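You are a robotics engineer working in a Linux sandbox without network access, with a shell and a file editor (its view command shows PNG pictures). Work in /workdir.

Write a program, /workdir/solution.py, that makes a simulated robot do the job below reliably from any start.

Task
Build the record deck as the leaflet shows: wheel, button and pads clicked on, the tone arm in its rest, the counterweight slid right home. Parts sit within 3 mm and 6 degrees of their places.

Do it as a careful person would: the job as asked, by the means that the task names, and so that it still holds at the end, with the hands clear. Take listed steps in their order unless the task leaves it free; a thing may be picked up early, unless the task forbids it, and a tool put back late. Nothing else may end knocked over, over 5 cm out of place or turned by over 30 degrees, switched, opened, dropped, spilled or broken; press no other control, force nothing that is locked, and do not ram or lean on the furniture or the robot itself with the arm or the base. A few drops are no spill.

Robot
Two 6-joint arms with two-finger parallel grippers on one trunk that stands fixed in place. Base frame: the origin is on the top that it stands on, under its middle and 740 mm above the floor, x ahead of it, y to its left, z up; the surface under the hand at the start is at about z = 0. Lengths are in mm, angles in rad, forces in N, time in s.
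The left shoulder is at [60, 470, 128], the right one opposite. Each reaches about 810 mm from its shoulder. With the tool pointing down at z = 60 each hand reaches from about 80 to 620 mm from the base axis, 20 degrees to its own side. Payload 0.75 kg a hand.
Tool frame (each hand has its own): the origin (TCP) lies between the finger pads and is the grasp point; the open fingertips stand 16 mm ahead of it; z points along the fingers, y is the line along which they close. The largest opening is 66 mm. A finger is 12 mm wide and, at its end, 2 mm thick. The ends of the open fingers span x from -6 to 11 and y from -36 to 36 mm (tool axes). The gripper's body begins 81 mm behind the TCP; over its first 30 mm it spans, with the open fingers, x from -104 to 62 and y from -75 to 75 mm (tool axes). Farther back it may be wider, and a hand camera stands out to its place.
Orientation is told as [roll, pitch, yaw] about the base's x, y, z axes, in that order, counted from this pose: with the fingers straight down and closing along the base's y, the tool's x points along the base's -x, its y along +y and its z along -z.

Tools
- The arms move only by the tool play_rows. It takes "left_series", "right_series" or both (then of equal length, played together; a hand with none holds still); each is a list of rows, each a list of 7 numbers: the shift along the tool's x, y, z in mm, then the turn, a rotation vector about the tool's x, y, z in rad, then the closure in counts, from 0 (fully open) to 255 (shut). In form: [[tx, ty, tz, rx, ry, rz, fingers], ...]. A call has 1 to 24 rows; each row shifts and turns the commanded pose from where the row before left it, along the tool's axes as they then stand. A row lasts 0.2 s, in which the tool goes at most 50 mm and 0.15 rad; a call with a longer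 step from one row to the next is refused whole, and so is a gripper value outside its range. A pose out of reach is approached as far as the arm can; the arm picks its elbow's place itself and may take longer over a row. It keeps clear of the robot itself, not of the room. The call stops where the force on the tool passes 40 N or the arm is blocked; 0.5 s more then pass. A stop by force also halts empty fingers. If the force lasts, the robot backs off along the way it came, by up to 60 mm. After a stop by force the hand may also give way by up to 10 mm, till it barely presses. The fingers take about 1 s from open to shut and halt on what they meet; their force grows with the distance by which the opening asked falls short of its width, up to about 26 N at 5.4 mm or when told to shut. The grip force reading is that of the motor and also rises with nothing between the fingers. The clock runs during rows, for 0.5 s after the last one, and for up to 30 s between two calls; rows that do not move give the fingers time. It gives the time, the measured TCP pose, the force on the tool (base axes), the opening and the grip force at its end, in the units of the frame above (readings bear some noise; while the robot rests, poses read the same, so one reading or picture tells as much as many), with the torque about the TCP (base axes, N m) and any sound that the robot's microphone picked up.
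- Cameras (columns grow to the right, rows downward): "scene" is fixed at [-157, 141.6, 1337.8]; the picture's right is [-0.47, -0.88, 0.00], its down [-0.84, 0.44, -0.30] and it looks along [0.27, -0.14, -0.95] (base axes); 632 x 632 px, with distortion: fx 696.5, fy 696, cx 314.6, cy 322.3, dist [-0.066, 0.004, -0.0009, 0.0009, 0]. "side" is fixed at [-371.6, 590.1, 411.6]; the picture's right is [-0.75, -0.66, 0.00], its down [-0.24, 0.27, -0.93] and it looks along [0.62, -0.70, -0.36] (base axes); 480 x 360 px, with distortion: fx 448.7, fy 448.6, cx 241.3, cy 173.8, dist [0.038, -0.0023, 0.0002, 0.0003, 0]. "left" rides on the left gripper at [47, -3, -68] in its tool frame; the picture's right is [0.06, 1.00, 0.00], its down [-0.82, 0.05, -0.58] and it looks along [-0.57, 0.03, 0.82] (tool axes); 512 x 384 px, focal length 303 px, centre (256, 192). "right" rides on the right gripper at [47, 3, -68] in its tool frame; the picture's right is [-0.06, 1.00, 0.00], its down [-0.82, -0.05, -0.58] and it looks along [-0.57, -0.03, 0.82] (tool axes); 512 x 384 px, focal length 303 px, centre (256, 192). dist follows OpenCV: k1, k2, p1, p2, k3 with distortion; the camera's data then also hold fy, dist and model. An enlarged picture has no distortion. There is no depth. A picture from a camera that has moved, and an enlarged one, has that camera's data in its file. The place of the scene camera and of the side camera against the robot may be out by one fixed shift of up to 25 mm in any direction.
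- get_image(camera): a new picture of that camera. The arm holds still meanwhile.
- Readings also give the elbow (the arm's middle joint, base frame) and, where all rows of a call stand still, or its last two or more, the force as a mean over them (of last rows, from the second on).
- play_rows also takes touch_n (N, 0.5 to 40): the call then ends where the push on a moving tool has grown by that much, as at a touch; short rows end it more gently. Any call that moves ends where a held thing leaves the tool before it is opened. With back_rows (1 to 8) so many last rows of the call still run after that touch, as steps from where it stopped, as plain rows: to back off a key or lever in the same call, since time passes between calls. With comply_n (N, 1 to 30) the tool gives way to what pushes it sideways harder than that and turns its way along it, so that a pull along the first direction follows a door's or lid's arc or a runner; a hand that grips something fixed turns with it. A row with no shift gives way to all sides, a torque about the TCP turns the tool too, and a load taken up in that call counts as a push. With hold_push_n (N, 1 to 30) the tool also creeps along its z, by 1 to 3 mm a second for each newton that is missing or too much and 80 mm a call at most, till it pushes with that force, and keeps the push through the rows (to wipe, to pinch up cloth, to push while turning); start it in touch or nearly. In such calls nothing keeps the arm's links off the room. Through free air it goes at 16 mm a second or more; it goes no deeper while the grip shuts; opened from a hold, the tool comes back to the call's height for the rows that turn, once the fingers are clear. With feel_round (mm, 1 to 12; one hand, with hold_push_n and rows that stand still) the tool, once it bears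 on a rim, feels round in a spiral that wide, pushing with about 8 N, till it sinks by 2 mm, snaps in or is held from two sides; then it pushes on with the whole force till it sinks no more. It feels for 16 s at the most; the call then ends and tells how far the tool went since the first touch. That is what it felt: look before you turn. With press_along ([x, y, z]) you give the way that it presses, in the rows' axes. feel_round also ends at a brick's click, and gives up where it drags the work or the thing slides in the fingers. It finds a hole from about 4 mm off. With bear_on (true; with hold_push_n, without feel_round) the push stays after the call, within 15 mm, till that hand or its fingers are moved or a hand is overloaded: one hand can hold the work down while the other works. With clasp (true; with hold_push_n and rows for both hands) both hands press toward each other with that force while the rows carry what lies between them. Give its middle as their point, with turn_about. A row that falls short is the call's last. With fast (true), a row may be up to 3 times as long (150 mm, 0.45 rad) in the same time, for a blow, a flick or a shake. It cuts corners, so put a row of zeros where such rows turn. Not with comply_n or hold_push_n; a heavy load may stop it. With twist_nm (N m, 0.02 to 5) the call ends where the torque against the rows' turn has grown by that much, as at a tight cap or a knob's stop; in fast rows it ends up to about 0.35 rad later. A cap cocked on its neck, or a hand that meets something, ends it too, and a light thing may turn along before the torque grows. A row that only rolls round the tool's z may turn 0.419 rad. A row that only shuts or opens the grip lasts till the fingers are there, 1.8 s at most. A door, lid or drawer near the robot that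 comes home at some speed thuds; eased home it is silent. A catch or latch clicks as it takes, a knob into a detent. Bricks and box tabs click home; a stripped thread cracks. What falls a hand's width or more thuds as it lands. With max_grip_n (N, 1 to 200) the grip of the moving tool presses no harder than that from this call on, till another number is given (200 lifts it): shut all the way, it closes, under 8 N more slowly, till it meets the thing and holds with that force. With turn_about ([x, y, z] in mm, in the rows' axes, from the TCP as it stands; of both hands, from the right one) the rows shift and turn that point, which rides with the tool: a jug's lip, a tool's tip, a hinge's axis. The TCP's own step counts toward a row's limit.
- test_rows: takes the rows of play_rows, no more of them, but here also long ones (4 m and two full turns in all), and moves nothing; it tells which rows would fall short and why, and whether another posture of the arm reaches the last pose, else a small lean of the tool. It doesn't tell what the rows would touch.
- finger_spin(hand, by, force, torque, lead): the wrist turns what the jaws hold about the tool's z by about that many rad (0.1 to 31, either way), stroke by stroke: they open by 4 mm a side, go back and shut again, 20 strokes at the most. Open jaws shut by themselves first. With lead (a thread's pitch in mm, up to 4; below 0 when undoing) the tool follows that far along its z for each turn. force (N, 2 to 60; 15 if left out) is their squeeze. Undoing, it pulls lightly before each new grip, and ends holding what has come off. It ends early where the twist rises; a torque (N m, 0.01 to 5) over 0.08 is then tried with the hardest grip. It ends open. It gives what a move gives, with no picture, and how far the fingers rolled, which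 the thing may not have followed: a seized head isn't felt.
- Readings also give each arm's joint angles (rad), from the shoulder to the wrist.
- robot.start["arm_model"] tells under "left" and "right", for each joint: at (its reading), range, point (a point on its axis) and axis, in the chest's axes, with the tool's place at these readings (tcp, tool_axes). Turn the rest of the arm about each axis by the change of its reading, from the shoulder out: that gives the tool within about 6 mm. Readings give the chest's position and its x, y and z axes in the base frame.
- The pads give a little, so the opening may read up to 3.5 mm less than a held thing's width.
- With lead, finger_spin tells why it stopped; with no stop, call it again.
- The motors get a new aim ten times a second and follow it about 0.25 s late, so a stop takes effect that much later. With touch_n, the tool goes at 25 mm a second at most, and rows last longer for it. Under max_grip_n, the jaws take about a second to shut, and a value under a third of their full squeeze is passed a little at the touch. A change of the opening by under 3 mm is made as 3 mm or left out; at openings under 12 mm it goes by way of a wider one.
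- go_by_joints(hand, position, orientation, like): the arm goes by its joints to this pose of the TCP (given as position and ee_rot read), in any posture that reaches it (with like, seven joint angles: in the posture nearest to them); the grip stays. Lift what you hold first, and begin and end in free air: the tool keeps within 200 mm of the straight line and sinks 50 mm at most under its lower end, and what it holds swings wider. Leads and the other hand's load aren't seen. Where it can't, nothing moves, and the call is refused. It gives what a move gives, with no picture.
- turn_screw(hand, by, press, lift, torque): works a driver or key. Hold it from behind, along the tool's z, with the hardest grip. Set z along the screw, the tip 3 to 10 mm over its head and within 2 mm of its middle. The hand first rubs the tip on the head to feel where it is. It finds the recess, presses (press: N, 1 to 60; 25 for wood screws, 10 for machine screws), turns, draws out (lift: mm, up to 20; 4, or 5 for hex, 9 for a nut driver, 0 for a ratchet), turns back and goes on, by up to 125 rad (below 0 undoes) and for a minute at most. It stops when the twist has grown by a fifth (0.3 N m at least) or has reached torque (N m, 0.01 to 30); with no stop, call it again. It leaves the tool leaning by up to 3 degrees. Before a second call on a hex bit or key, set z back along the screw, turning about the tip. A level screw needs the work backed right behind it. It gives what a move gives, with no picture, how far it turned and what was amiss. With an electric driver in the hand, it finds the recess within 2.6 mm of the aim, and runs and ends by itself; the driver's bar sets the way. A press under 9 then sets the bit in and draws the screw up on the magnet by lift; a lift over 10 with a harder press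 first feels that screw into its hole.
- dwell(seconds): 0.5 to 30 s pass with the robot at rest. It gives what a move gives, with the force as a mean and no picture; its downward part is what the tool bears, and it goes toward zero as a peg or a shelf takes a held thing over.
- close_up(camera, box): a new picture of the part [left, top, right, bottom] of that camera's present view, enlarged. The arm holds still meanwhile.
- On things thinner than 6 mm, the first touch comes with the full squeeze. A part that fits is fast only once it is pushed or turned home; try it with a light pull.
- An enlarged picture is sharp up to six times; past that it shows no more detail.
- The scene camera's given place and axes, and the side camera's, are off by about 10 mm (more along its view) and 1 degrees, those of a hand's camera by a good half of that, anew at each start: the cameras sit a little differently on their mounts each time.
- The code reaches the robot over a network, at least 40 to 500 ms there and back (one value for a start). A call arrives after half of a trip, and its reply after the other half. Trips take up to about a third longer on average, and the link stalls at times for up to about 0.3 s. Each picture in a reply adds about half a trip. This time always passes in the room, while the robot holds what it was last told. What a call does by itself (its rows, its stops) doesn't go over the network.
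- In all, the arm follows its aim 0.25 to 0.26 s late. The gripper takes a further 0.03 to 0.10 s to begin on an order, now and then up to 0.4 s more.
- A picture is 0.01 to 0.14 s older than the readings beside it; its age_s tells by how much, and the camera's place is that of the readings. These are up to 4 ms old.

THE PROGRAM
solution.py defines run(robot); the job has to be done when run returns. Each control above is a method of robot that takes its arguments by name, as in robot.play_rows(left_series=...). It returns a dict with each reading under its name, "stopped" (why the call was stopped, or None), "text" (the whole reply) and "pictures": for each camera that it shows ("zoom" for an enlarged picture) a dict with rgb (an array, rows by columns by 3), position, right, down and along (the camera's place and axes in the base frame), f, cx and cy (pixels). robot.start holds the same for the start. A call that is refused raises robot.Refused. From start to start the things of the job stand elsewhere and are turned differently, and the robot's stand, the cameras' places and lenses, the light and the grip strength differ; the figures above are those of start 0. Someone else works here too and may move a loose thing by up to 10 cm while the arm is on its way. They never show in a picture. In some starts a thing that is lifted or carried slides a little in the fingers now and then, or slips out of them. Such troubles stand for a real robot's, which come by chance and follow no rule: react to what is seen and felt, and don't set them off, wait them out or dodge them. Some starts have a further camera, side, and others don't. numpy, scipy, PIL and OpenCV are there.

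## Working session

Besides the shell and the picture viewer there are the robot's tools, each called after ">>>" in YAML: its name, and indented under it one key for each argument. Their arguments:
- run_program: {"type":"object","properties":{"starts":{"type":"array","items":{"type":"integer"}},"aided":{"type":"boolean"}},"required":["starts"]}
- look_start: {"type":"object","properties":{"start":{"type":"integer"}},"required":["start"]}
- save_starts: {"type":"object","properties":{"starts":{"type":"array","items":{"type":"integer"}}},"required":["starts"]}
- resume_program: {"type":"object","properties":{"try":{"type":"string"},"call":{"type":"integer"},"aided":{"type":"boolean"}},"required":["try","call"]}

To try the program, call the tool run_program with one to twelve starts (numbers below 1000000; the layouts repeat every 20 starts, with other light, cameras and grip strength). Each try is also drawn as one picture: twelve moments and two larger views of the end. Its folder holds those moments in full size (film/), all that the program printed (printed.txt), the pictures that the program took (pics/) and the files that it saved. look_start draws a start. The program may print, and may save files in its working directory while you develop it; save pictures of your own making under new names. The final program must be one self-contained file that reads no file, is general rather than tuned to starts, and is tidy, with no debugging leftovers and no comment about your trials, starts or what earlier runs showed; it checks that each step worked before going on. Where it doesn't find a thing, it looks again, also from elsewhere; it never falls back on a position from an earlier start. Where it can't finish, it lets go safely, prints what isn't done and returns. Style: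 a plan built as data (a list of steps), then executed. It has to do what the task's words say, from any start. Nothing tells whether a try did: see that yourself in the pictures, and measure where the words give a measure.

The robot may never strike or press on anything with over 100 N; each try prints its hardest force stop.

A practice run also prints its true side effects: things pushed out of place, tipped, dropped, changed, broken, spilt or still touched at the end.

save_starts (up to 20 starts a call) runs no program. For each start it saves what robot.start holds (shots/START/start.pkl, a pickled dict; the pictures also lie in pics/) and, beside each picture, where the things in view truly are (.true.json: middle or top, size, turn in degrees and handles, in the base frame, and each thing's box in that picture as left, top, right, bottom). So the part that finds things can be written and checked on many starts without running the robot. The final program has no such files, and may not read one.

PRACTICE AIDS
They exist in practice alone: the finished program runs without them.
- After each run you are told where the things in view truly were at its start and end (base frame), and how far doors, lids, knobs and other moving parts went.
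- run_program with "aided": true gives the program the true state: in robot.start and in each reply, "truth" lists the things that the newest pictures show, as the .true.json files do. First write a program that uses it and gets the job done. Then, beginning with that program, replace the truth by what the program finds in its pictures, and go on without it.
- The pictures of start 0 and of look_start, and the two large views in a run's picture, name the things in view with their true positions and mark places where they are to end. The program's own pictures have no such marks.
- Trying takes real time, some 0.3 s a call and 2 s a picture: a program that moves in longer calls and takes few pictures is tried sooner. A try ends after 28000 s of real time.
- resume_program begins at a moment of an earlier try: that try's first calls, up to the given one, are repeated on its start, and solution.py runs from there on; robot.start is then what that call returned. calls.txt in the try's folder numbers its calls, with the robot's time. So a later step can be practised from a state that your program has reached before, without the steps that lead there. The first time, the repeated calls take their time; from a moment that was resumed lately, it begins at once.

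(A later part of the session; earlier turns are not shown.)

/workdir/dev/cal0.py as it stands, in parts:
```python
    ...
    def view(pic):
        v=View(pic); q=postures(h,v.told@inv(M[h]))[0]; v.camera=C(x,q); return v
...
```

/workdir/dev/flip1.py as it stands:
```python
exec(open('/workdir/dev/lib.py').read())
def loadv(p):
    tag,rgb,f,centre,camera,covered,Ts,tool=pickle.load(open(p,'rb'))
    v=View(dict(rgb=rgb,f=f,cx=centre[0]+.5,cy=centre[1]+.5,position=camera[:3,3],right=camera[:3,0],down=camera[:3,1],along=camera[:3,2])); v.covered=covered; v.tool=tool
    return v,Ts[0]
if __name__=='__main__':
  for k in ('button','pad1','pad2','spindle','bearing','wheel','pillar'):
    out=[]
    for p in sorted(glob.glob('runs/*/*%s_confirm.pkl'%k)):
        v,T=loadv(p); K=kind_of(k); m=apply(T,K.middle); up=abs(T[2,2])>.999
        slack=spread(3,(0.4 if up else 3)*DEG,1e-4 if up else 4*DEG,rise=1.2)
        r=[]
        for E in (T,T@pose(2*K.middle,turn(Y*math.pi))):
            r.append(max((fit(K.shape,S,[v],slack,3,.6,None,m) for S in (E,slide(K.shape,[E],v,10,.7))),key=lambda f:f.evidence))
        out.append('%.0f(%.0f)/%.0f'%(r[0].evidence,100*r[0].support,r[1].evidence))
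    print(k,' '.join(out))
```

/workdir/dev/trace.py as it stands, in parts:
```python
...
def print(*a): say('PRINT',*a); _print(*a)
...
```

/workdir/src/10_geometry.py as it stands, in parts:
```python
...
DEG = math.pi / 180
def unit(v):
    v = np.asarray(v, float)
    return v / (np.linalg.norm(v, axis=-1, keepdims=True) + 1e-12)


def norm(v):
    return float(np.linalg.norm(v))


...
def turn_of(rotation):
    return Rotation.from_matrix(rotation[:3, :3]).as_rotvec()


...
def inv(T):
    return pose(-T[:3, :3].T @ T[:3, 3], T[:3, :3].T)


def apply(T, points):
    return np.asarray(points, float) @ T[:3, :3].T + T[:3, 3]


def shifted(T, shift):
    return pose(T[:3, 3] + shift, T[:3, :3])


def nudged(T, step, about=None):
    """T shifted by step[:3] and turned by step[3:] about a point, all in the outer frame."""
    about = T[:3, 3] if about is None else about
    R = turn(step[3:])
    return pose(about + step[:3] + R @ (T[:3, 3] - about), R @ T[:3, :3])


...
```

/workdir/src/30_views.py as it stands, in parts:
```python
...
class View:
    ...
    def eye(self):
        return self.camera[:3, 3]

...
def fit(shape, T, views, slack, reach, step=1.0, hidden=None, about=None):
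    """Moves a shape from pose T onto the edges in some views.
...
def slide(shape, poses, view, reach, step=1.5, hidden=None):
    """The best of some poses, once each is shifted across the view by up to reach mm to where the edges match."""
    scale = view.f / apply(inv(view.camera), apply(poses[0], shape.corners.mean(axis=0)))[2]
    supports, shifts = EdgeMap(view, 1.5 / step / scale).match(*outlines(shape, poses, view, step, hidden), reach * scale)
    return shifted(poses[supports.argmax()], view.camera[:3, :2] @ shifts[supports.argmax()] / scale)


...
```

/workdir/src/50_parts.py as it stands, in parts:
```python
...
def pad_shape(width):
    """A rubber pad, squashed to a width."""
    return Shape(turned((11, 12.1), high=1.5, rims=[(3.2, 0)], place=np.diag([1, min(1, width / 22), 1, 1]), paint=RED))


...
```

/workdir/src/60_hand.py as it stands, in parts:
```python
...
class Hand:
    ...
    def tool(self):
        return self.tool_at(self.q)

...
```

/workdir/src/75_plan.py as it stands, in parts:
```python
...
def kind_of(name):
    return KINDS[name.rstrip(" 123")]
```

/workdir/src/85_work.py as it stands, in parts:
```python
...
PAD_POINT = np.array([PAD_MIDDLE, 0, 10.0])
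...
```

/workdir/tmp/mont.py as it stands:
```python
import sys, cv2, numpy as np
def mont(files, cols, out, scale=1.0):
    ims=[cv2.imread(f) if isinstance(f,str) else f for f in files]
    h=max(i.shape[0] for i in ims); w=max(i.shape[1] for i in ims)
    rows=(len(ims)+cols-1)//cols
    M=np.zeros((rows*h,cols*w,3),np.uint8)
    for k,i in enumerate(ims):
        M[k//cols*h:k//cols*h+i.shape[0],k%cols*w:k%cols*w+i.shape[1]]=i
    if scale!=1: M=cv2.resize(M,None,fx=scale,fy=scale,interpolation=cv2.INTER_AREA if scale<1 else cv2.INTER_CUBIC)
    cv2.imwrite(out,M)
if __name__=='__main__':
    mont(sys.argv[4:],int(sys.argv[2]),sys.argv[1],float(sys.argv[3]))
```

>>> run_program:
  starts: [60,73,61]

```text
start 60: the program ran to its end; ended at 1074 s after 674 calls; force stops 0; side effects: none; picture: runs/038_start60/film.png
truly, at the start (base frame, mm): brass bearing middle [186.0, -220.0, 24.0], turned -107.0 degrees; platter spindle middle [419.0, -274.0, 45.0], turned -104.0 degrees; spoked platter middle [340.0, 250.0, 31.0], turned -90.0 degrees; arm pillar middle [434.0, -340.0, 44.0], turned 39.0 degrees; arm rest middle [395.0, -235.0, 44.0], turned -90.0 degrees; silver tone arm middle [306.0, -375.0, 30.0], turned -90.0 degrees; counterweight middle [357.0, -269.0, 19.0], turned 109.0 degrees; drive wheel middle [131.0, -294.0, 12.0], turned 165.0 degrees; cream start button middle [322.0, -310.0, 17.0], turned -84.0 degrees; red record pad middle [151.0, 316.0, 10.0], turned 73.0 degrees; red record pad middle [42.0, 289.0, 6.0], turned -117.0 degrees; red record pad middle [204.0, 147.0, 14.0], turned -2.0 degrees; record deck plinth middle [270.0, -30.0, 26.0], turned -90.0 degrees; parts board middle [300.0, -310.0, 17.0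], turned -90.0 degrees; leaflet middle [562.0, 11.0, 133.0], turned -90.0 degrees; parts board middle [300.0, 250.0, 14.0], turned -90.0 degrees
truly, at the end (base frame, mm): brass bearing middle [270.0, 5.0, 32.0], turned -59.0 degrees; platter spindle middle [270.0, 5.0, 52.0], turned -11.0 degrees; spoked platter middle [270.0, 5.0, 66.0], turned -90.0 degrees; arm pillar middle [315.0, -125.0, 52.0], turned 78.0 degrees; arm rest middle [235.0, -125.0, 52.0], turned -91.0 degrees; silver tone arm middle [262.0, -124.0, 84.0], turned -91.0 degrees; counterweight middle [333.0, -126.0, 84.0], turned 89.0 degrees; drive wheel middle [341.0, 76.0, 56.0], turned -74.0 degrees; cream start button middle [191.0, -86.0, 50.0], turned -161.0 degrees; red record pad middle [242.0, -43.0, 75.0], turned 172.0 degrees; red record pad middle [242.0, 54.0, 75.0], turned -31.0 degrees; red record pad middle [326.0, 5.0, 75.0], turned 29.0 degrees; parts board middle [300.0, -310.0, 17.0], turned -90.0 degrees; parts board middle [299.0, 250.0, 14.0], turned -90.0 degrees
The deck is built.

start 73: the program ran to its end; ended at 1187 s after 714 calls; force stops 0; side effects: none; picture: runs/038_start73/film.png
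truly, at the start (base frame, mm): brass bearing middle [208.0, -161.0, 24.0], turned -78.0 degrees; platter spindle middle [418.0, -245.0, 45.0], turned 21.0 degrees; spoked platter middle [340.0, 300.0, 31.0], turned -90.0 degrees; arm pillar middle [328.0, -165.0, 44.0], turned -56.0 degrees; arm rest middle [402.0, -200.0, 44.0], turned -92.0 degrees; silver tone arm middle [309.0, -337.0, 30.0], turned -92.0 degrees; counterweight middle [341.0, -263.0, 19.0], turned 139.0 degrees; drive wheel middle [138.0, -209.0, 12.0], turned -30.0 degrees; cream start button middle [285.0, -266.0, 17.0], turned -92.0 degrees; red record pad middle [222.0, 314.0, 14.0], turned 32.0 degrees; red record pad middle [165.0, 298.0, 14.0], turned 93.0 degrees; red record pad middle [164.0, 229.0, 14.0], turned -27.0 degrees; record deck plinth middle [270.0, 20.0, 26.0], turned -90.0 degrees; leaflet middle [564.0, 29.0, 133.0], turned -90.0 degrees; parts board middle [305.0, -272.0, 17.0], turned -92.0 degrees; parts board middle [300.0, 300.0, 14.0], turned -90.0 degrees
truly, at the end (base frame, mm): brass bearing middle [270.0, 55.0, 32.0], turned -72.0 degrees; platter spindle middle [270.0, 55.0, 52.0], turned 21.0 degrees; spoked platter middle [270.0, 55.0, 66.0], turned -91.0 degrees; arm pillar middle [315.0, -75.0, 52.0], turned -56.0 degrees; arm rest middle [235.0, -75.0, 52.0], turned -91.0 degrees; silver tone arm middle [261.0, -76.0, 84.0], turned -89.0 degrees; counterweight middle [332.0, -75.0, 84.0], turned -90.0 degrees; drive wheel middle [341.0, 126.0, 56.0], turned -77.0 degrees; cream start button middle [191.0, -36.0, 50.0], turned -46.0 degrees; red record pad middle [326.0, 54.0, 75.0], turned 69.0 degrees; red record pad middle [243.0, 104.0, 75.0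], turned 95.0 degrees; red record pad middle [241.0, 7.0, 75.0], turned 69.0 degrees; parts board middle [300.0, 301.0, 14.0], turned -90.0 degrees; parts board middle [304.0, -272.0, 17.0], turned -92.0 degrees
weight: it isn't seen in the fingers
weight: it isn't where it was
The deck is built.

start 61: the program ran to its end; ended at 1222 s after 746 calls; force stops 0; side effects: none; picture: runs/038_start61/film.png
truly, at the start (base frame, mm): brass bearing middle [237.0, -134.0, 10.0], turned -9.0 degrees; platter spindle middle [485.0, -256.0, 45.0], turned -99.0 degrees; spoked platter middle [373.0, 286.0, 31.0], turned -91.0 degrees; arm pillar middle [365.0, -436.0, 11.0], turned -2.0 degrees; arm rest middle [445.0, -185.0, 44.0], turned -90.0 degrees; silver tone arm middle [356.0, -325.0, 30.0], turned -90.0 degrees; counterweight middle [443.0, -226.0, 19.0], turned -156.0 degrees; drive wheel middle [246.0, -287.0, 19.0], turned 21.0 degrees; cream start button middle [379.0, -238.0, 17.0], turned -37.0 degrees; red record pad middle [220.0, 388.0, 14.0], turned -75.0 degrees; red record pad middle [133.0, 252.0, 6.0], turned -108.0 degrees; red record pad middle [227.0, 228.0, 14.0], turned -91.0 degrees; record deck plinth middle [320.0, 20.0, 26.0], turned -90.0 degrees; parts board middle [350.0, -260.0, 17.0], turned -90.0 degrees; leaflet middle [603.0, 78.0, 133.0], turned -89.0 degrees; parts board middle [333.0, 286.0, 14.0], turned -91.0 degrees
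truly, at the end (base frame, mm): brass bearing middle [320.0, 55.0, 32.0], turned 118.0 degrees; platter spindle middle [320.0, 55.0, 52.0], turned -63.0 degrees; spoked platter middle [320.0, 55.0, 66.0], turned -91.0 degrees; arm pillar middle [365.0, -75.0, 52.0], turned -101.0 degrees; arm rest middle [285.0, -75.0, 52.0], turned -91.0 degrees; silver tone arm middle [312.0, -75.0, 84.0], turned -90.0 degrees; counterweight middle [383.0, -75.0, 84.0], turned 91.0 degrees; drive wheel middle [391.0, 126.0, 56.0], turned -86.0 degrees; cream start button middle [241.0, -36.0, 50.0], turned -25.0 degrees; red record pad middle [293.0, 105.0, 75.0], turned -79.0 degrees; red record pad middle [291.0, 8.0, 75.0], turned 170.0 degrees; red record pad middle [376.0, 54.0, 75.0], turned 131.0 degrees; parts board middle [333.0, 287.0, 14.0], turned -91.0 degrees; parts board middle [350.0, -260.0, 17.0], turned -90.0 degrees
wheel: it can't be brought there as it is held
wheel: it can't be brought there as it is held
wheel: it can't be brought there as it is held
wheel: it can't be brought there as it is held
The deck is built.
```

```bash
cd /workdir; for s in 60 73 61; do tail -1 runs/038_start$s/log.txt; done; grep -n "== \|PRINT" runs/038_start61/log.txt | cut -c1-120 | head -40
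```

```text
calls 674 real 1570.7544906139374 cpu 186.292132802 MB 420
calls 713 real 1742.1893293857574 cpu 211.442442774 MB 408
calls 732 real 1648.590297460556 cpu 168.339365332 MB 396
4:== bearing fit_part clock 109.1 cpu 53
22:== spindle fit_part clock 208.9 cpu 67
39:== wheel fit_part clock 331.5 cpu 76
43:PRINT wheel: it can't be brought there as it is held
46:PRINT wheel: it can't be brought there as it is held
56:PRINT wheel: it can't be brought there as it is held
59:PRINT wheel: it can't be brought there as it is held
78:== button fit_part clock 489.6 cpu 91
91:== platter fit_part clock 545.2 cpu 97
103:== pad 1 fit_part clock 600.0 cpu 108
130:== pad 2 fit_part clock 695.1 cpu 117
159:== pad 3 fit_part clock 807.7 cpu 126
188:== rest fit_part clock 905.2 cpu 134
200:== pillar fit_part clock 958.4 cpu 140
214:== tone arm fit_part clock 1026.8 cpu 147
226:== weight fit_part clock 1069.2 cpu 153
239:== wheel review clock 1116.0 cpu 158
242:== button review clock 1122.6 cpu 159
245:== platter review clock 1129.5 cpu 159
248:== pad 1 review clock 1135.9 cpu 161
253:== pad 2 review clock 1140.8 cpu 162
263:== pad 3 review clock 1174.2 cpu 164
268:== rest review clock 1178.1 cpu 165
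271:== tone arm review clock 1185.6 cpu 166
274:== weight review clock 1188.7 cpu 167
284:PRINT The deck is built.
```

View /workdir/runs/038_start61/film.png

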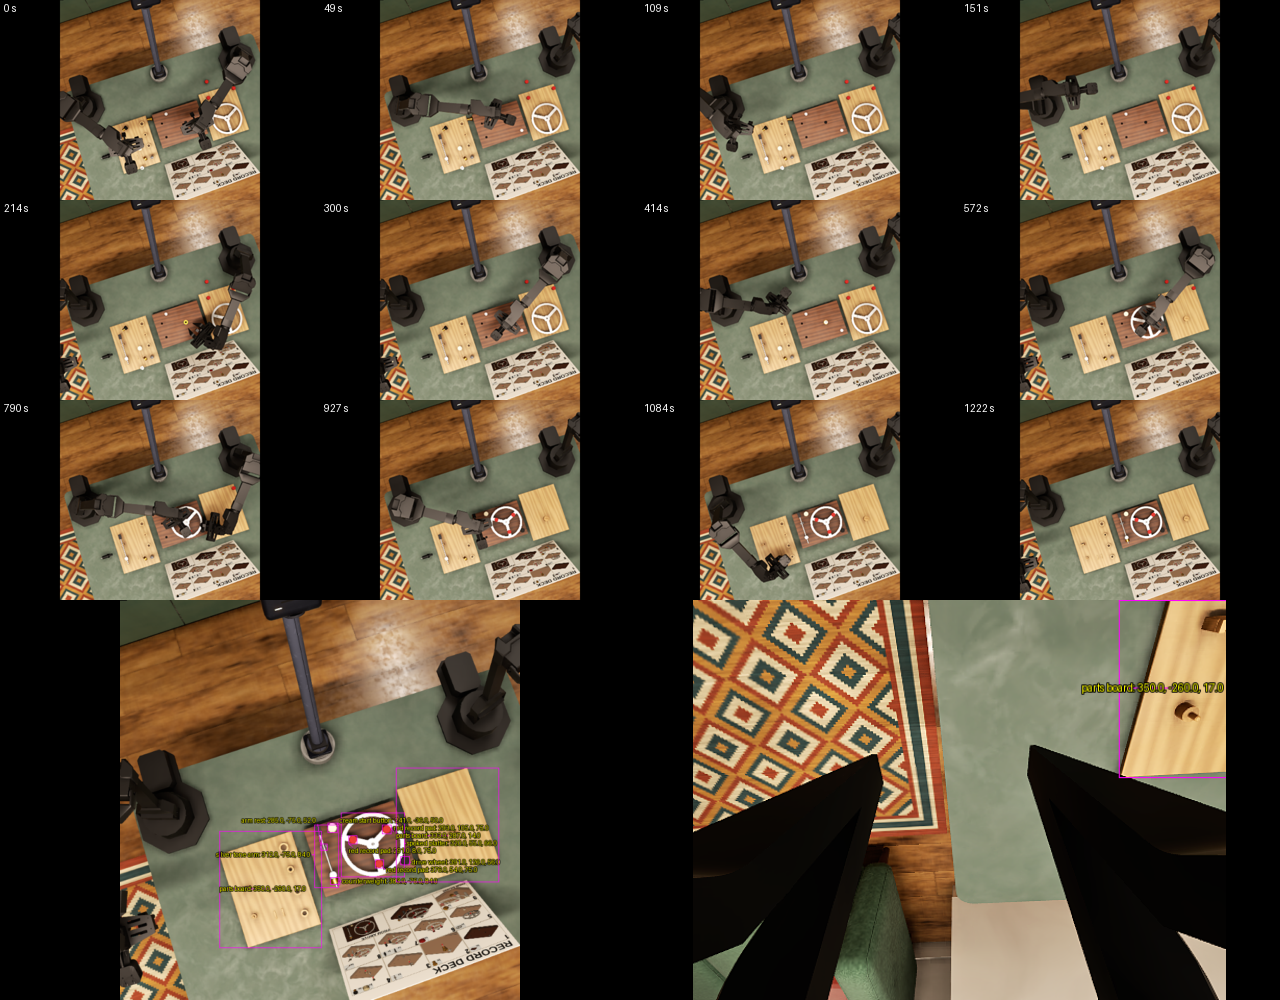

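```bash
cd /workdir && sed -n '1,78p' runs/038_start61/log.txt | cut -c1-230; echo; sed -n '226,285p' runs/038_start61/log.txt | cut -c1-200
```

```text
cal [1.4 0.9 0.9 2.  1.4 1.8 1.6 1.7 1.3 1.1 0.5 0.9 0.5 1.7] []
place_parts 7 views; missing [] 19s bearing(235.4 -136.9 10.5) spindle(483.0 -257.3 44.2) wheel(242.3 -282.4 19.5) button(377.7 -238.7 20.6) platter(372.6 285.2 34.5) pad 1(226.0 228.0 17.8) pad 2(131.9 251.8 9.9) pad 3(219.8 388.
place_parts 9 views; missing [] 7s wheel(242.6 -282.7 20.6) pillar(362.2 -437.3 12.3)
== bearing fit_part clock 109.1 cpu 53
 confirm #83 s0.63 d(-0.6 1.3 -0.3 0.9 -0.1 -0.3) v1  
 inspect #88 s0.70 h8 d(-0.3 0.1 -0.0 0.1 0.2 -0.9) v2 open 14.8 
take #88  right cost 7.9 lean 90 w16 op28 short0 tool(11.3 0.0 8.0) 
 let go at (-199.8 -187.5 -7.7) rot(-81.7 -47.6 -96.5) F(0.6 -2.8 -1.4)
 confirm #99 s0.62 d(-1.9 -0.1 -0.0 -0.3 -0.1 2.9) v3  
set_down #99   
 confirm #105 s0.68 d(-0.5 -0.3 -0.5 -0.3 0.2 -0.3) v4  
 inspect #110 s0.62 h8 d(0.0 -0.7 -0.6 0.1 -0.7 0.7) v5 open 23.2 
take #110  left cost 9.3 lean 42 w24 op42 short4 tool(6.1 0.0 31.8) 
refit #116 s0.64 d(-0.6 1.0 -0.0 0.0 0.0 -0.1) v6 rot(0.0 0.0 -0.4) 
inspect #119 s0.66 h9 d(0.4 0.2 0.1 -0.0 0.0 -0.0) v7 open 23.2 
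 settle #121  (0.0 0.1 6.7) 
 inspect #123 s0.67 h9 d(-0.1 -0.0 0.0 -0.1 0.1 -0.0) v8 open 23.2 
slip_on #123  True (-0.2 -0.3 -3.6) F(2.4 -3.4 -1.1) 
drive #127  (0.1 -0.7 12.1) (0.1 -0.7 7.4)2 (-0.0 -0.9 2.1) (0.0 -0.9 -0.8) F(3.8 -2.4 -0.5) 
let go at (-0.2 -0.3 3.3) rot(1.4 1.1 30.2) F(3.8 -2.4 -0.5)
standing_out #130 s0.66 d(0.1 -0.5 -0.1 0.1 0.3 0.0) v9 -0.1 
== spindle fit_part clock 208.9 cpu 67
 confirm #135 s0.71 d(0.0 0.4 -0.6 0.2 -0.4 0.0) v10  
 inspect #140 s0.71 h8 d(0.0 0.1 0.0 0.4 0.2 0.1) v11 open 6.0 
take #140  right cost 4.1 lean 24 w7 op25 short0 tool(2.4 0.0 68.0) 
refit #145 s0.75 d(0.1 -1.7 -0.0 0.0 -0.0 -0.0) v12 rot(0.0 0.0 -0.4) 
inspect #149 s0.72 h9 d(-0.0 0.1 -0.0 0.1 0.0 -0.0) v13 open 6.0 
 settle #153  (0.2 -0.5 5.8) (-0.4 0.2 5.4) (-0.0 0.3 5.8) 
 inspect #155 s0.68 h9 d(0.0 0.2 -0.0 0.1 -0.0 -0.0) v14 open 6.0 
slip_on #155  True (0.7 -0.2 -2.0) F(2.7 5.1 0.6) 
drive #168  (0.6 -0.1 28.3) (0.2 0.2 25.3)5 (0.5 0.2 25.1)5 (0.5 0.6 23.3)9 (0.0 0.3 20.9)11 (0.4 0.7 19.9)11 (-1.0 0.9 12.6)15 (0.2 1.0 12.5)7 (0.7 1.2 10.3)12 (0.7 1.3 9.1)12 (0.4 1.5 5.3)15 (0.3 1.6 3.7)14 (0.5 2.1 -1.1)16 F(1.
let go at (-1.5 -2.7 -0.9) rot(-3.8 2.1 61.2) F(1.4 6.1 13.7)
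standing_out #171 s0.76 d(0.1 0.4 10.8 -0.4 -2.1 -0.0) v15 10.8 
 approach #177  left cost 0.0 q(-58.2 30.5 73.7 0.7 75.7 4.6) 
 settle #183  (0.4 0.1 6.7) (0.8 -0.3 6.9) (-0.5 -0.0 7.4) (-0.7 -0.2 7.9) (0.3 -0.3 8.0) (1.2 0.8 8.0) 
 drive #195  (-0.5 0.4 28.3) (-0.7 0.3 24.0) (-0.1 0.3 23.7) (0.1 0.4 23.6)5 (0.1 0.5 23.4)10 (0.1 0.6 21.3)14 (0.5 0.4 18.2)16 (0.5 0.9 14.7)16 (0.1 0.8 12.7)15 (0.3 0.8 12.6)16 (0.4 0.8 12.6)21 (0.5 0.9 12.6)26 F(-0.4 2.5 26.5) 
press #196   
standing_out #197 s0.77 d(0.1 1.6 0.4 0.5 0.3 0.0) v16 0.4 
== wheel fit_part clock 331.5 cpu 76
 confirm #203 s0.67 d(-0.3 1.3 -0.2 -1.0 -0.4 0.0) v17  
 inspect #208 s0.54 h7 d(0.4 -2.6 8.0 -23.2 -9.3 -1.0) v18 open 21.2 
take #208  right cost 9.0 lean 42 w23 op41 short0 tool(8.1 0.0 27.3) 
PRINT wheel: it can't be brought there as it is held
back_off #212   
inspect #213 s0.54 h9 d(-0.0 -0.0 -0.1 0.2 0.0 -0.1) v19 open 21.2 
PRINT wheel: it can't be brought there as it is held
back_off #217   
inspect #218 s0.54 h9 d(-0.0 -0.0 -0.0 0.1 0.0 -0.0) v20 open 21.2 
  let go at (-274.8 -229.9 -28.3) rot(91.3 -52.1 90.9) F(-0.4 -0.7 2.2)
  confirm #226 s0.84 d(3.7 -8.9 0.5 0.1 0.7 1.1) v21  
 set_down #226   
put_aside #226   
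 confirm #231 s0.57 d(1.1 -0.6 0.2 0.1 0.0 -0.3) v22  
 inspect #236 s0.51 h7 d(-2.1 4.7 6.4 18.3 11.3 -0.5) v23 open 21.6 
take #236  right cost 9.1 lean 42 w23 op41 short0 tool(8.1 0.0 27.3) 
PRINT wheel: it can't be brought there as it is held
back_off #240   
inspect #241 s0.51 h9 d(-0.0 -0.0 0.0 0.1 0.1 0.0) v24 open 21.6 
PRINT wheel: it can't be brought there as it is held
back_off #245   
inspect #246 s0.51 h9 d(0.0 -0.0 0.0 0.1 0.0 0.0) v25 open 21.6 
  let go at (-274.3 -230.6 -29.1) rot(91.2 -52.1 91.1) F(-0.6 -1.5 -0.5)
  confirm #256 s0.83 d(3.2 -9.9 0.4 -0.5 1.3 0.2) v26  
 set_down #256   
put_aside #256   
 confirm #261 s0.58 d(1.5 -1.0 0.3 0.3 0.1 -0.4) v27  
 inspect #266 s0.54 h7 d(0.1 0.2 -0.3 0.0 0.4 -0.5) v28 open 21.6 
take #266  right cost 9.0 lean 42 w23 op41 short0 tool(8.1 0.0 27.3) 
refit #276 s0.74 d(0.1 0.4 0.0 -0.0 0.0 0.0) v29 rot(0.0 0.0 -0.4) 
inspect #280 s0.75 h8 d(0.4 0.4 -2.3 -0.6 -0.8 -0.0) v30 open 21.6 
 settle #287  (-0.8 0.3 6.9) (-0.0 0.5 5.8) (1.0 -0.3 5.2) (-0.3 -0.4 6.5) (0.4 -0.6 6.0) (0.0 -0.8 6.4) 
 inspect #289 s0.76 h9 d(-0.2 -0.5 -0.0 -0.1 0.1 -0.0) v31 open 21.2 
slip_on #289  True (0.3 -0.1 -2.1) F(-0.9 -0.4 0.9) 
 # 295 play_rows | heard: snap
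drive #295  (0.4 -0.5 16.9) (0.2 -0.6 12.1) (0.2 -0.6 12.1) (-0.0 -0.6 11.9)5 (-0.1 -0.7 11.7)10 (0.1 -1.1 10.7)15 F(-3.9 -6.0 12.8) 
let go at (-0.9 -0.6 -1.3) rot(-0.7 -2.1 -105.0) F(-3.9 -6.0 12.8)
standing_out #298 s0.69 d(-0.3 0.1 -0.5 -0.3 0.2 0.0) v32 -0.5 
== button fit_part clock 489.6 cpu 91

== weight fit_part clock 1069.2 cpu 153
 confirm #640 s0.70 d(0.0 -1.3 0.7 -0.2 -0.0 0.2) v97  
 inspect #645 s0.70 h8 d(-0.2 0.5 -0.3 -0.1 0.3 -0.6) v98 open 21.6 
take #645  right cost 8.0 lean 120 w23 op41 short0 tool(-11.3 0.0 2.9) 
refit #649 s0.70 d(-0.8 -0.1 -0.0 0.0 0.0 0.1) v99 rot(0.0 0.0 -0.1) 
inspect #652 s0.62 h8 d(0.3 -0.1 -0.2 -0.0 -0.3 0.2) v100 open 21.2 
 settle #655  (0.4 -0.8 5.7) (0.1 -0.0 6.1) 
 inspect #657 s0.51 h9 d(-4.5 0.1 2.1 -0.0 0.0 0.0) v101 open 21.2 
slip_on #657  True (-0.5 -0.2 -2.9) F(0.5 -2.3 -1.4) 
drive #661  (-0.2 0.9 17.4) (-0.3 0.6 11.9) (-0.4 0.2 5.6) (-0.1 0.5 -0.1) F(0.7 0.7 0.0) 
let go at (-0.2 0.2 -0.1) rot(-2.9 0.4 -6.3) F(0.7 0.7 0.0)
 refit #665 s0.77 d(-0.5 0.2 -0.0 -0.0 -0.0 0.1) v102 rot(0.0 -0.0 0.0) 
standing_out #665 s0.81 d(0.6 -0.0 0.3 0.0 -0.3 1.4) v103 0.6 
== wheel review clock 1116.0 cpu 158
face #668   
standing_out #669 s0.84 d(0.5 -0.0 -0.5 0.8 1.5 0.0) v104 -0.5 
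== button review clock 1122.6 cpu 159
face #672   
standing_out #673 s0.78 d(1.0 0.0 0.6 -0.1 0.2 -0.0) v105 0.6 
== platter review clock 1129.5 cpu 159
face #676   
standing_out #677 s0.74 d(0.9 1.1 0.3 -0.2 0.0 -1.7) v106 0.3 
== pad 1 review clock 1135.9 cpu 161
face #679   
 refit #681 s0.65 d(1.2 0.4 0.0 -0.1 0.5 -1.4) v107 rot(-0.1 0.5 -1.5) 
standing_out #681 s0.71 d(-0.2 -0.2 -0.2 0.3 0.1 -0.0) v108 -0.3 
true_up #681   
== pad 2 review clock 1140.8 cpu 162
face #683   
 refit #685 s0.69 d(-0.1 0.5 0.0 0.5 -0.8 -0.3) v109 rot(0.4 -0.3 -1.8) 
standing_out #685 s0.74 d(0.2 0.3 -0.2 0.1 0.2 0.0) v110 -0.2 
  approach #689  right cost 0.5 q(65.1 30.9 72.6 -1.7 65.4 3.7) 
  settle #693  (0.2 -1.3 0.7) (0.3 -0.8 0.9) (0.1 0.1 1.1) 
 pinch #694   
 face #699   
 refit #700 s0.68 d(-0.1 -0.2 0.0 0.4 -0.2 -1.4) v111 rot(0.4 -0.2 -1.5) 
true_up #700   
== pad 3 review clock 1174.2 cpu 164
face #702   
 refit #704 s0.70 d(0.3 0.1 0.0 -0.7 0.2 0.1) v112 rot(-0.3 0.0 -1.4) 
standing_out #704 s0.73 d(0.1 -0.1 0.2 0.3 0.3 -0.0) v113 0.2 
true_up #704   
== rest review clock 1178.1 cpu 165
face #707   
standing_out #708 s0.52 d(-0.0 -0.4 -2.5 -0.6 0.2 -0.6) v114 -2.5 
== tone arm review clock 1185.6 cpu 166
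face #710   
standing_out #711 s0.69 d(-0.5 -0.7 -1.0 0.1 0.2 0.3) v115 -1.0 
== weight review clock 1188.7 cpu 167
face #713   
 refit #715 s0.57 d(-0.3 -1.6 -0.0 -0.0 -0.0 0.3) v116 rot(0.0 -0.0 0.1) 
standing_out #715 s0.60 d(1.5 -0.2 0.2 0.0 -0.2 1.4) v117 1.5 
  approach #718  right cost 0.3 q(52.7 31.5 67.7 -0.8 79.5 -39.3) 
  settle #725  (-0.5 -0.0 0.6) (-0.4 0.1 0.9) (0.6 -0.4 2.8) (1.1 -0.6 3.2) (0.5 0.1 3.3) (-0.5 -0.5 3.5) 
 pinch #726   
squeeze #729   
 refit #731 s0.61 d(0.8 0.4 -0.0 0.0 -0.0 -0.3) v118 rot(0.0 -0.0 -0.2) 
standing_out #731 s0.77 d(-0.1 -0.3 0.0 -0.0 -0.0 0.7) v119 -0.1 
PRINT The deck is built.
calls 732 real 1648.590297460556 cpu 168.339365332 MB 396
```

```bash
cd /workdir && awk '/== weight fit_part/,/== wheel review/' runs/038_start73/log.txt | cut -c1-230; sed -n '1,200p' runs/038_start73/printed.txt | grep -v "^truly" | tail -5 | cut -c1-300; ls runs/038_start73 | grep -v "^v[0-9]"
```

```text
== weight fit_part clock 959.8 cpu 175
 confirm #552 s0.65 d(-1.2 -0.7 1.6 -0.4 0.3 -0.0) v90  
 inspect #557 s0.65 h8 d(0.1 0.4 -0.4 0.3 -0.3 0.2) v91 open 21.3 
take #557  right cost 8.6 lean 105 w23 op41 short0 tool(-9.3 0.0 6.6) 
refit #561 s0.54 d(-0.6 0.3 -0.0 0.0 0.0 0.1) v92 rot(0.0 -0.0 -0.1) 
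inspect #564 s0.62 h9 d(-0.1 0.0 0.1 -0.0 -0.1 0.0) v93 open 21.3 
 settle #568  (-0.5 0.1 10.1) (-0.5 0.9 8.9) (-0.2 0.0 7.6) 
 inspect #570 s0.54 h7 d(-4.0 10.3 -8.6 2.0 -37.0 -1.1) v94 open 21.3 
slip_on #570  False (8.3 9.7 -7.7) F(0.4 2.9 0.2) 
inspect #572 s0.26 d(0.5 7.3 6.8 0.1 -11.4 1.2) v95 open 21.3 !! it isn't seen in the fingers
PRINT weight: it isn't seen in the fingers
back_off #576   
inspect #577 s0.24 d(0.5 7.2 6.6 -0.6 -11.2 1.6) v96 open 21.3 !! it isn't seen in the fingers
  let go at (69.8 -404.7 100.9) rot(0.1 0.0 -0.1) F(0.6 -0.1 7.5)
  confirm #584 s0.10 d(12.5 -8.3 0.2 -1.3 -176.7 0.3) v97  !! it isn't where it was
 set_down #584   !! it isn't where it was
put_aside #584   !! it isn't where it was
PRINT weight: it isn't where it was
back_off #586   
 place_parts 2 views; missing ['weight'] 1s 
 place_parts 4 views; missing ['weight'] 2s 
 place_parts 8 views; missing [] 4s weight(443.2 -491.0 6.4)
locate #633  (443.2 -491.0 6.4) 
 confirm #637 s0.67 d(0.6 0.7 1.1 -0.3 0.1 -0.0) v98  
 inspect #642 s0.73 h8 d(0.1 0.3 0.4 -0.4 -0.2 0.0) v99 open 21.4 
take #642  right cost 11.7 lean 42 w23 op41 short0 tool(8.1 0.0 14.5) 
refit #648 s0.58 d(-0.2 0.6 -0.0 0.0 -0.0 -1.2) v100 rot(0.0 -0.0 -1.1) 
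inspect #652 s0.52 h9 d(0.0 -0.0 0.0 0.0 0.0 0.1) v101 open 21.4 
 settle #654  (0.2 0.2 5.4) 
 inspect #656 s0.55 h9 d(0.0 -0.0 -0.0 0.0 -0.1 0.0) v102 open 21.4 
slip_on #656  True (0.2 -0.1 -4.4) F(1.9 1.7 0.1) 
drive #660  (0.1 -0.1 15.1) (0.3 -0.7 9.7) (-0.0 0.0 4.1) (1.3 -0.6 -0.2) F(-4.4 -2.6 -1.7) 
let go at (-1.7 -1.1 -0.1) rot(-4.7 -7.9 -151.9) F(-4.4 -2.6 -1.7)
 refit #664 s0.51 d(0.1 -0.1 -0.0 -0.0 -0.0 1.2) v103 rot(0.0 -0.0 0.1) 
standing_out #664 s0.58 d(2.6 -0.2 -0.1 0.0 -0.5 0.2) v104 2.6 
  approach #668  right cost 0.2 q(58.0 24.8 78.5 -0.5 73.6 -27.2) 
  settle #671  (0.7 0.0 0.2) (0.0 0.2 0.5) 
 pinch #672   
squeeze #675   
 refit #677 s0.43 d(0.1 -1.1 -0.0 -0.0 -0.0 0.8) v105 rot(0.0 -0.0 0.9) 
standing_out #677 s0.70 d(-0.1 -0.2 0.1 0.0 -0.4 -0.7) v106 -0.1 
== wheel review clock 1136.6 cpu 203
weight: it isn't seen in the fingers
weight: it isn't where it was
The deck is built.
calls.pkl
calls.txt
film
film.png
log.txt
pics
printed.txt
solution.py
```

```bash
cd /workdir && python3 tmp/mont.py tmp/m.png 3 0.8 runs/038_start61/v0{17,18,21,22,23,28}*.jpg runs/038_start73/v0{93,94,95}*.jpg && python3 -c "
import cv2; print(cv2.imread('/workdir/tmp/m.png').shape)"
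```

```text
(922, 1229, 3)
```

View /workdir/tmp/m.png

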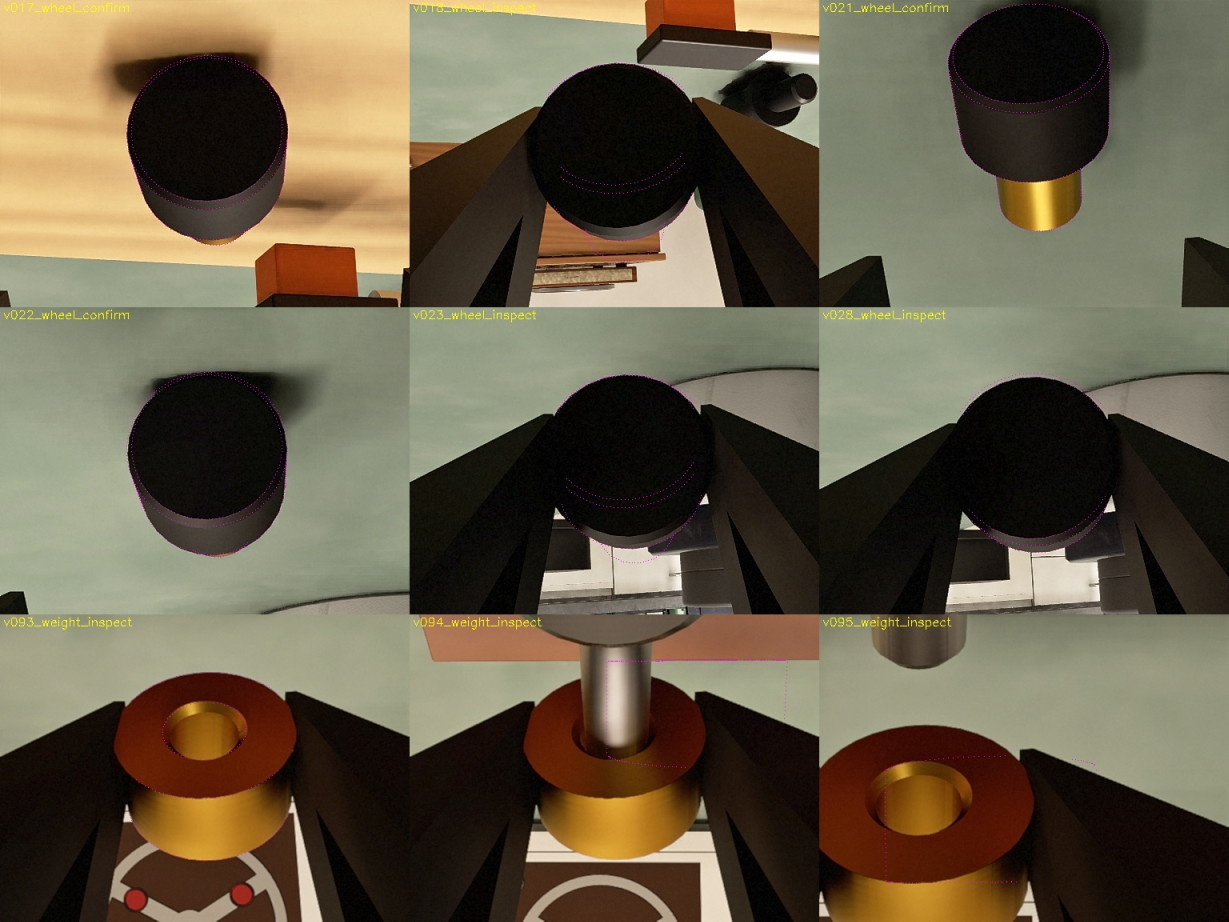

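```bash
cd /workdir && cat > dev/insp1.py <<'E'
import sys; _n=__name__; __name__='x'; exec(open('/workdir/dev/flip1.py').read()); __name__=_n
import re
def cases(globs):
    for run in sorted(sum((glob.glob(g) for g in globs),[])):
        if not os.path.exists(run+'/log.txt'): continue
        for l in open(run+'/log.txt'):
            m=re.search(r'inspect #\d+ s([\d.]+).*? d\(([^)]*)\) v(\d+) open ([\d.]+)',l)
            if not m: continue
            p=glob.glob('%s/v%03d_*_inspect.pkl'%(run,int(m[3])))
            if not p: continue
            v,T=loadv(p[0]); d=np.array(m[2].split(),float)*np.array([1,1,1,DEG,DEG,DEG]); name=os.path.basename(p[0]).split('_')[1].replace('tonearm','tone arm')
            yield p[0],name,v,T,d,float(m[4])
if __name__=='__main__':
  n=0
  for p,name,v,T,d,op in cases(sys.argv[1:]):
    n+=1
    if norm(d[:3])>2.5 or norm(d[3:])>3*DEG: print(p,(d/np.array([1,1,1,DEG,DEG,DEG])).round(1))
  print(n)
E
python3 dev/insp1.py 'runs/03[3458]*' | cut -c1-140; grep -c . runs/038_start60/log.txt; grep -n "_FITS\[n0\]" dev/trace.py | cut -c1-80
```

```text
runs/033_start0/v064_pad2_inspect.pkl [ -0.9  -5.3   0.  -27.6  -1.8   0.1]
runs/033_start0/v068_pad2_inspect.pkl [  3.4   0.9   1.7   6.9 -26.8  -0.6]
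runs/033_start0/v087_pad3_inspect.pkl [  2.1   3.6   0.3  22.9 -15.   -0.3]
runs/033_start0/v091_pad3_inspect.pkl [ -2.6  -2.4   1.4 -18.3  20.2   0.3]
runs/033_start7/v020_wheel_inspect.pkl [ 1.5  2.  -0.7  0.  -0.3 -0.2]
runs/034_start0/v034_pad3_inspect.pkl [  2.3   3.1  -0.3  22.5 -15.   -0.3]
runs/034_start13/v057_pillar_inspect.pkl [-3.7 -5.4 -5.9 -9.1  6.4  0.1]
runs/034_start13/v059_pillar_inspect.pkl [ 15.1  20.9  10.7  26.7 -17.4  -1.3]
runs/034_start13/v060_pillar_inspect.pkl [ 2.2  3.5  3.8  6.2 -3.9 -0.4]
runs/034_start13/v061_pillar_inspect.pkl [ 2.8  2.6  0.2  0.9 -1.8 -0.1]
runs/034_start2/v036_pad2_inspect.pkl [ 0.2 -0.8  0.  -4.3 -0.9  0.1]
runs/035_start0/v014_spindle_inspect.pkl [-0.1 -0.9  3.   0.2 -0.4  0. ]
runs/035_start0/v023_platter_inspect.pkl [ 0.7 -1.  -1.   3.3  1.9  0.1]
runs/035_start13/v018_platter_inspect.pkl [ 1.7 -6.7  1.2  6.7  3.8 -0.1]
runs/038_start61/v018_wheel_inspect.pkl [  0.4  -2.6   8.  -23.2  -9.3  -1. ]
runs/038_start61/v023_wheel_inspect.pkl [-2.1  4.7  6.4 18.3 11.3 -0.5]
runs/038_start61/v101_weight_inspect.pkl [-4.5  0.1  2.1 -0.   0.   0. ]
runs/038_start73/v094_weight_inspect.pkl [ -4.   10.3  -8.6   2.  -37.   -1.1]
runs/038_start73/v095_weight_inspect.pkl [  0.5   7.3   6.8   0.1 -11.4   1.2]
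runs/038_start73/v096_weight_inspect.pkl [  0.5   7.2   6.6  -0.6 -11.2   1.6]
432
270
39:                k_=[i for i,x in enumerate(_FITS[n0:]) if x[3] is r]; sh,T0,v
```

```bash
cd /workdir && cat > dev/insp2.py <<'E'
import sys; __name__='x'; exec(open('/workdir/dev/insp1.py').read())
def hyps(shape,T,view):
    axes,pivot=np.kron(np.eye(2),view.tool[:3,:3]),apply(view.tool,PAD_POINT)
    slack=axes@np.diag(np.r_[2,.8,2,np.array([2,4,2])*DEG]**2)@axes.T
    def settled(start,l=1.): return fit(shape,start,[view],slack*l**2,3*l,.5,about=pivot)
    x,y,z=view.tool[:3,:3].T; along=unit(view.camera[:3,2]-y*(y@view.camera[:3,2])); down=np.cross(y,along)
    def slid(angle):
        sw=nudged(T,np.r_[0,0,0,y*angle*DEG],pivot)
        return slide(shape,[shifted(sw,d*along+s*down) for d in(0,-5,5,10) for s in(0,-3,3,-6,6,-9,9)],view,1.8,.7)
    fs=[settled(slid(a)) for a in(0,9,-9,19,-19,30,-30)]
    def mv(F):
        D=F.T@inv(T); return norm(apply(D,pivot)-pivot),norm(turn_of(D))/DEG
    return settled(T),settled(T,.1),fs,mv
prev={}; rows=[]
for p,name,v,T,d,op in cases(sys.argv[2:]):
    run,n=os.path.dirname(p),int(os.path.basename(p)[1:4]); L=inv(v.tool)@T
    first=any('confirm' in q for q in glob.glob('%s/v%03d_*.pkl'%(run,n-1)))
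    L0=L if first or run not in prev else prev[run]
    if '038_start61' in p and n in(18,19,20,23,24,25): w,W=loadv('runs/038_start61/v028_wheel_inspect.pkl'); L0=inv(w.tool)@W
    prev[run]=L
    if n%2!=int(sys.argv[1]): continue
    shape=pad_shape(op+1.3) if name[:3]=='pad' else kind_of(name).shape
    near,firm,fs,mv=hyps(shape,v.tool@L0,v); far=max(fs,key=lambda f:f.evidence); a,b=mv(far)
    if far.evidence>max(near.evidence,firm.evidence)+1 and (a>1.5 or b>3): print(p[5:-12],'near %.0f(%.0f) firm %.0f far %.0f(%.0f) shift %.1f swing %.0f'%(near.evidence,100*near.support,firm.evidence,far.evidence,100*far.support,a,b),flush=True)
E
(timeout 570 python3 dev/insp2.py 0 'runs/03[3458]*' > tmp/a.txt & timeout 570 python3 dev/insp2.py 1 'runs/03[3458]*' > tmp/b.txt; wait); sort tmp/a.txt tmp/b.txt
```

```text
033_start0/v064_pad2 near 4(30) firm 1 far 38(58) shift 0.7 swing 28
033_start0/v067_pad2 near -4(21) firm 1 far 47(67) shift 0.7 swing 28
033_start0/v068_pad2 near -0(25) firm -9 far 45(68) shift 0.9 swing 28
033_start0/v087_pad3 near 9(37) firm 5 far 44(68) shift 0.4 swing 27
033_start0/v090_pad3 near 11(38) firm -2 far 39(60) shift 0.5 swing 27
033_start0/v091_pad3 near 14(40) firm -2 far 40(61) shift 0.4 swing 27
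033_start0/v102_pad3 near -1(24) firm -3 far 9(37) shift 4.0 swing 11
033_start0/v105_pad3 near -3(22) firm -5 far 3(29) shift 4.7 swing 11
033_start13/v099_pad3 near 11(36) firm 9 far 13(39) shift 3.1 swing 12
033_start7/v072_pad2 near 7(32) firm 9 far 13(37) shift 1.5 swing 11
034_start0/v034_pad3 near 9(37) firm 2 far 43(66) shift 0.6 swing 27
034_start0/v035_pad3 near 8(36) firm 1 far 41(65) shift 0.6 swing 27
034_start13/v057_pillar near -0(25) firm -0 far 92(81) shift 10.2 swing 11
034_start13/v059_pillar near -10(19) firm -7 far 103(80) shift 10.2 swing 11
034_start13/v060_pillar near -8(17) firm -6 far 43(75) shift 11.6 swing 25
034_start13/v061_pillar near 1(26) firm -10 far 40(75) shift 14.2 swing 48
034_start13/v062_pillar near 1(27) firm 0 far 7(34) shift 17.1 swing 38
034_start13/v063_pillar near 2(29) firm 1 far 6(32) shift 18.1 swing 35
035_start0/v023_platter near 61(38) firm 36 far 257(73) shift 0.3 swing 4
035_start13/v018_platter near 44(38) firm 15 far 191(75) shift 0.6 swing 8
038_start61/v018_wheel near 23(50) firm 4 far 29(52) shift 4.3 swing 26
038_start61/v019_wheel near 22(49) firm 2 far 25(49) shift 4.3 swing 26
038_start61/v020_wheel near 22(48) firm 3 far 29(53) shift 4.3 swing 26
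038_start61/v024_wheel near 9(38) firm -2 far 15(44) shift 3.6 swing 19
038_start61/v025_wheel near 11(40) firm -1 far 17(46) shift 3.5 swing 5
038_start73/v095_weight near -17(11) firm -29 far -5(18) shift 11.5 swing 12
```

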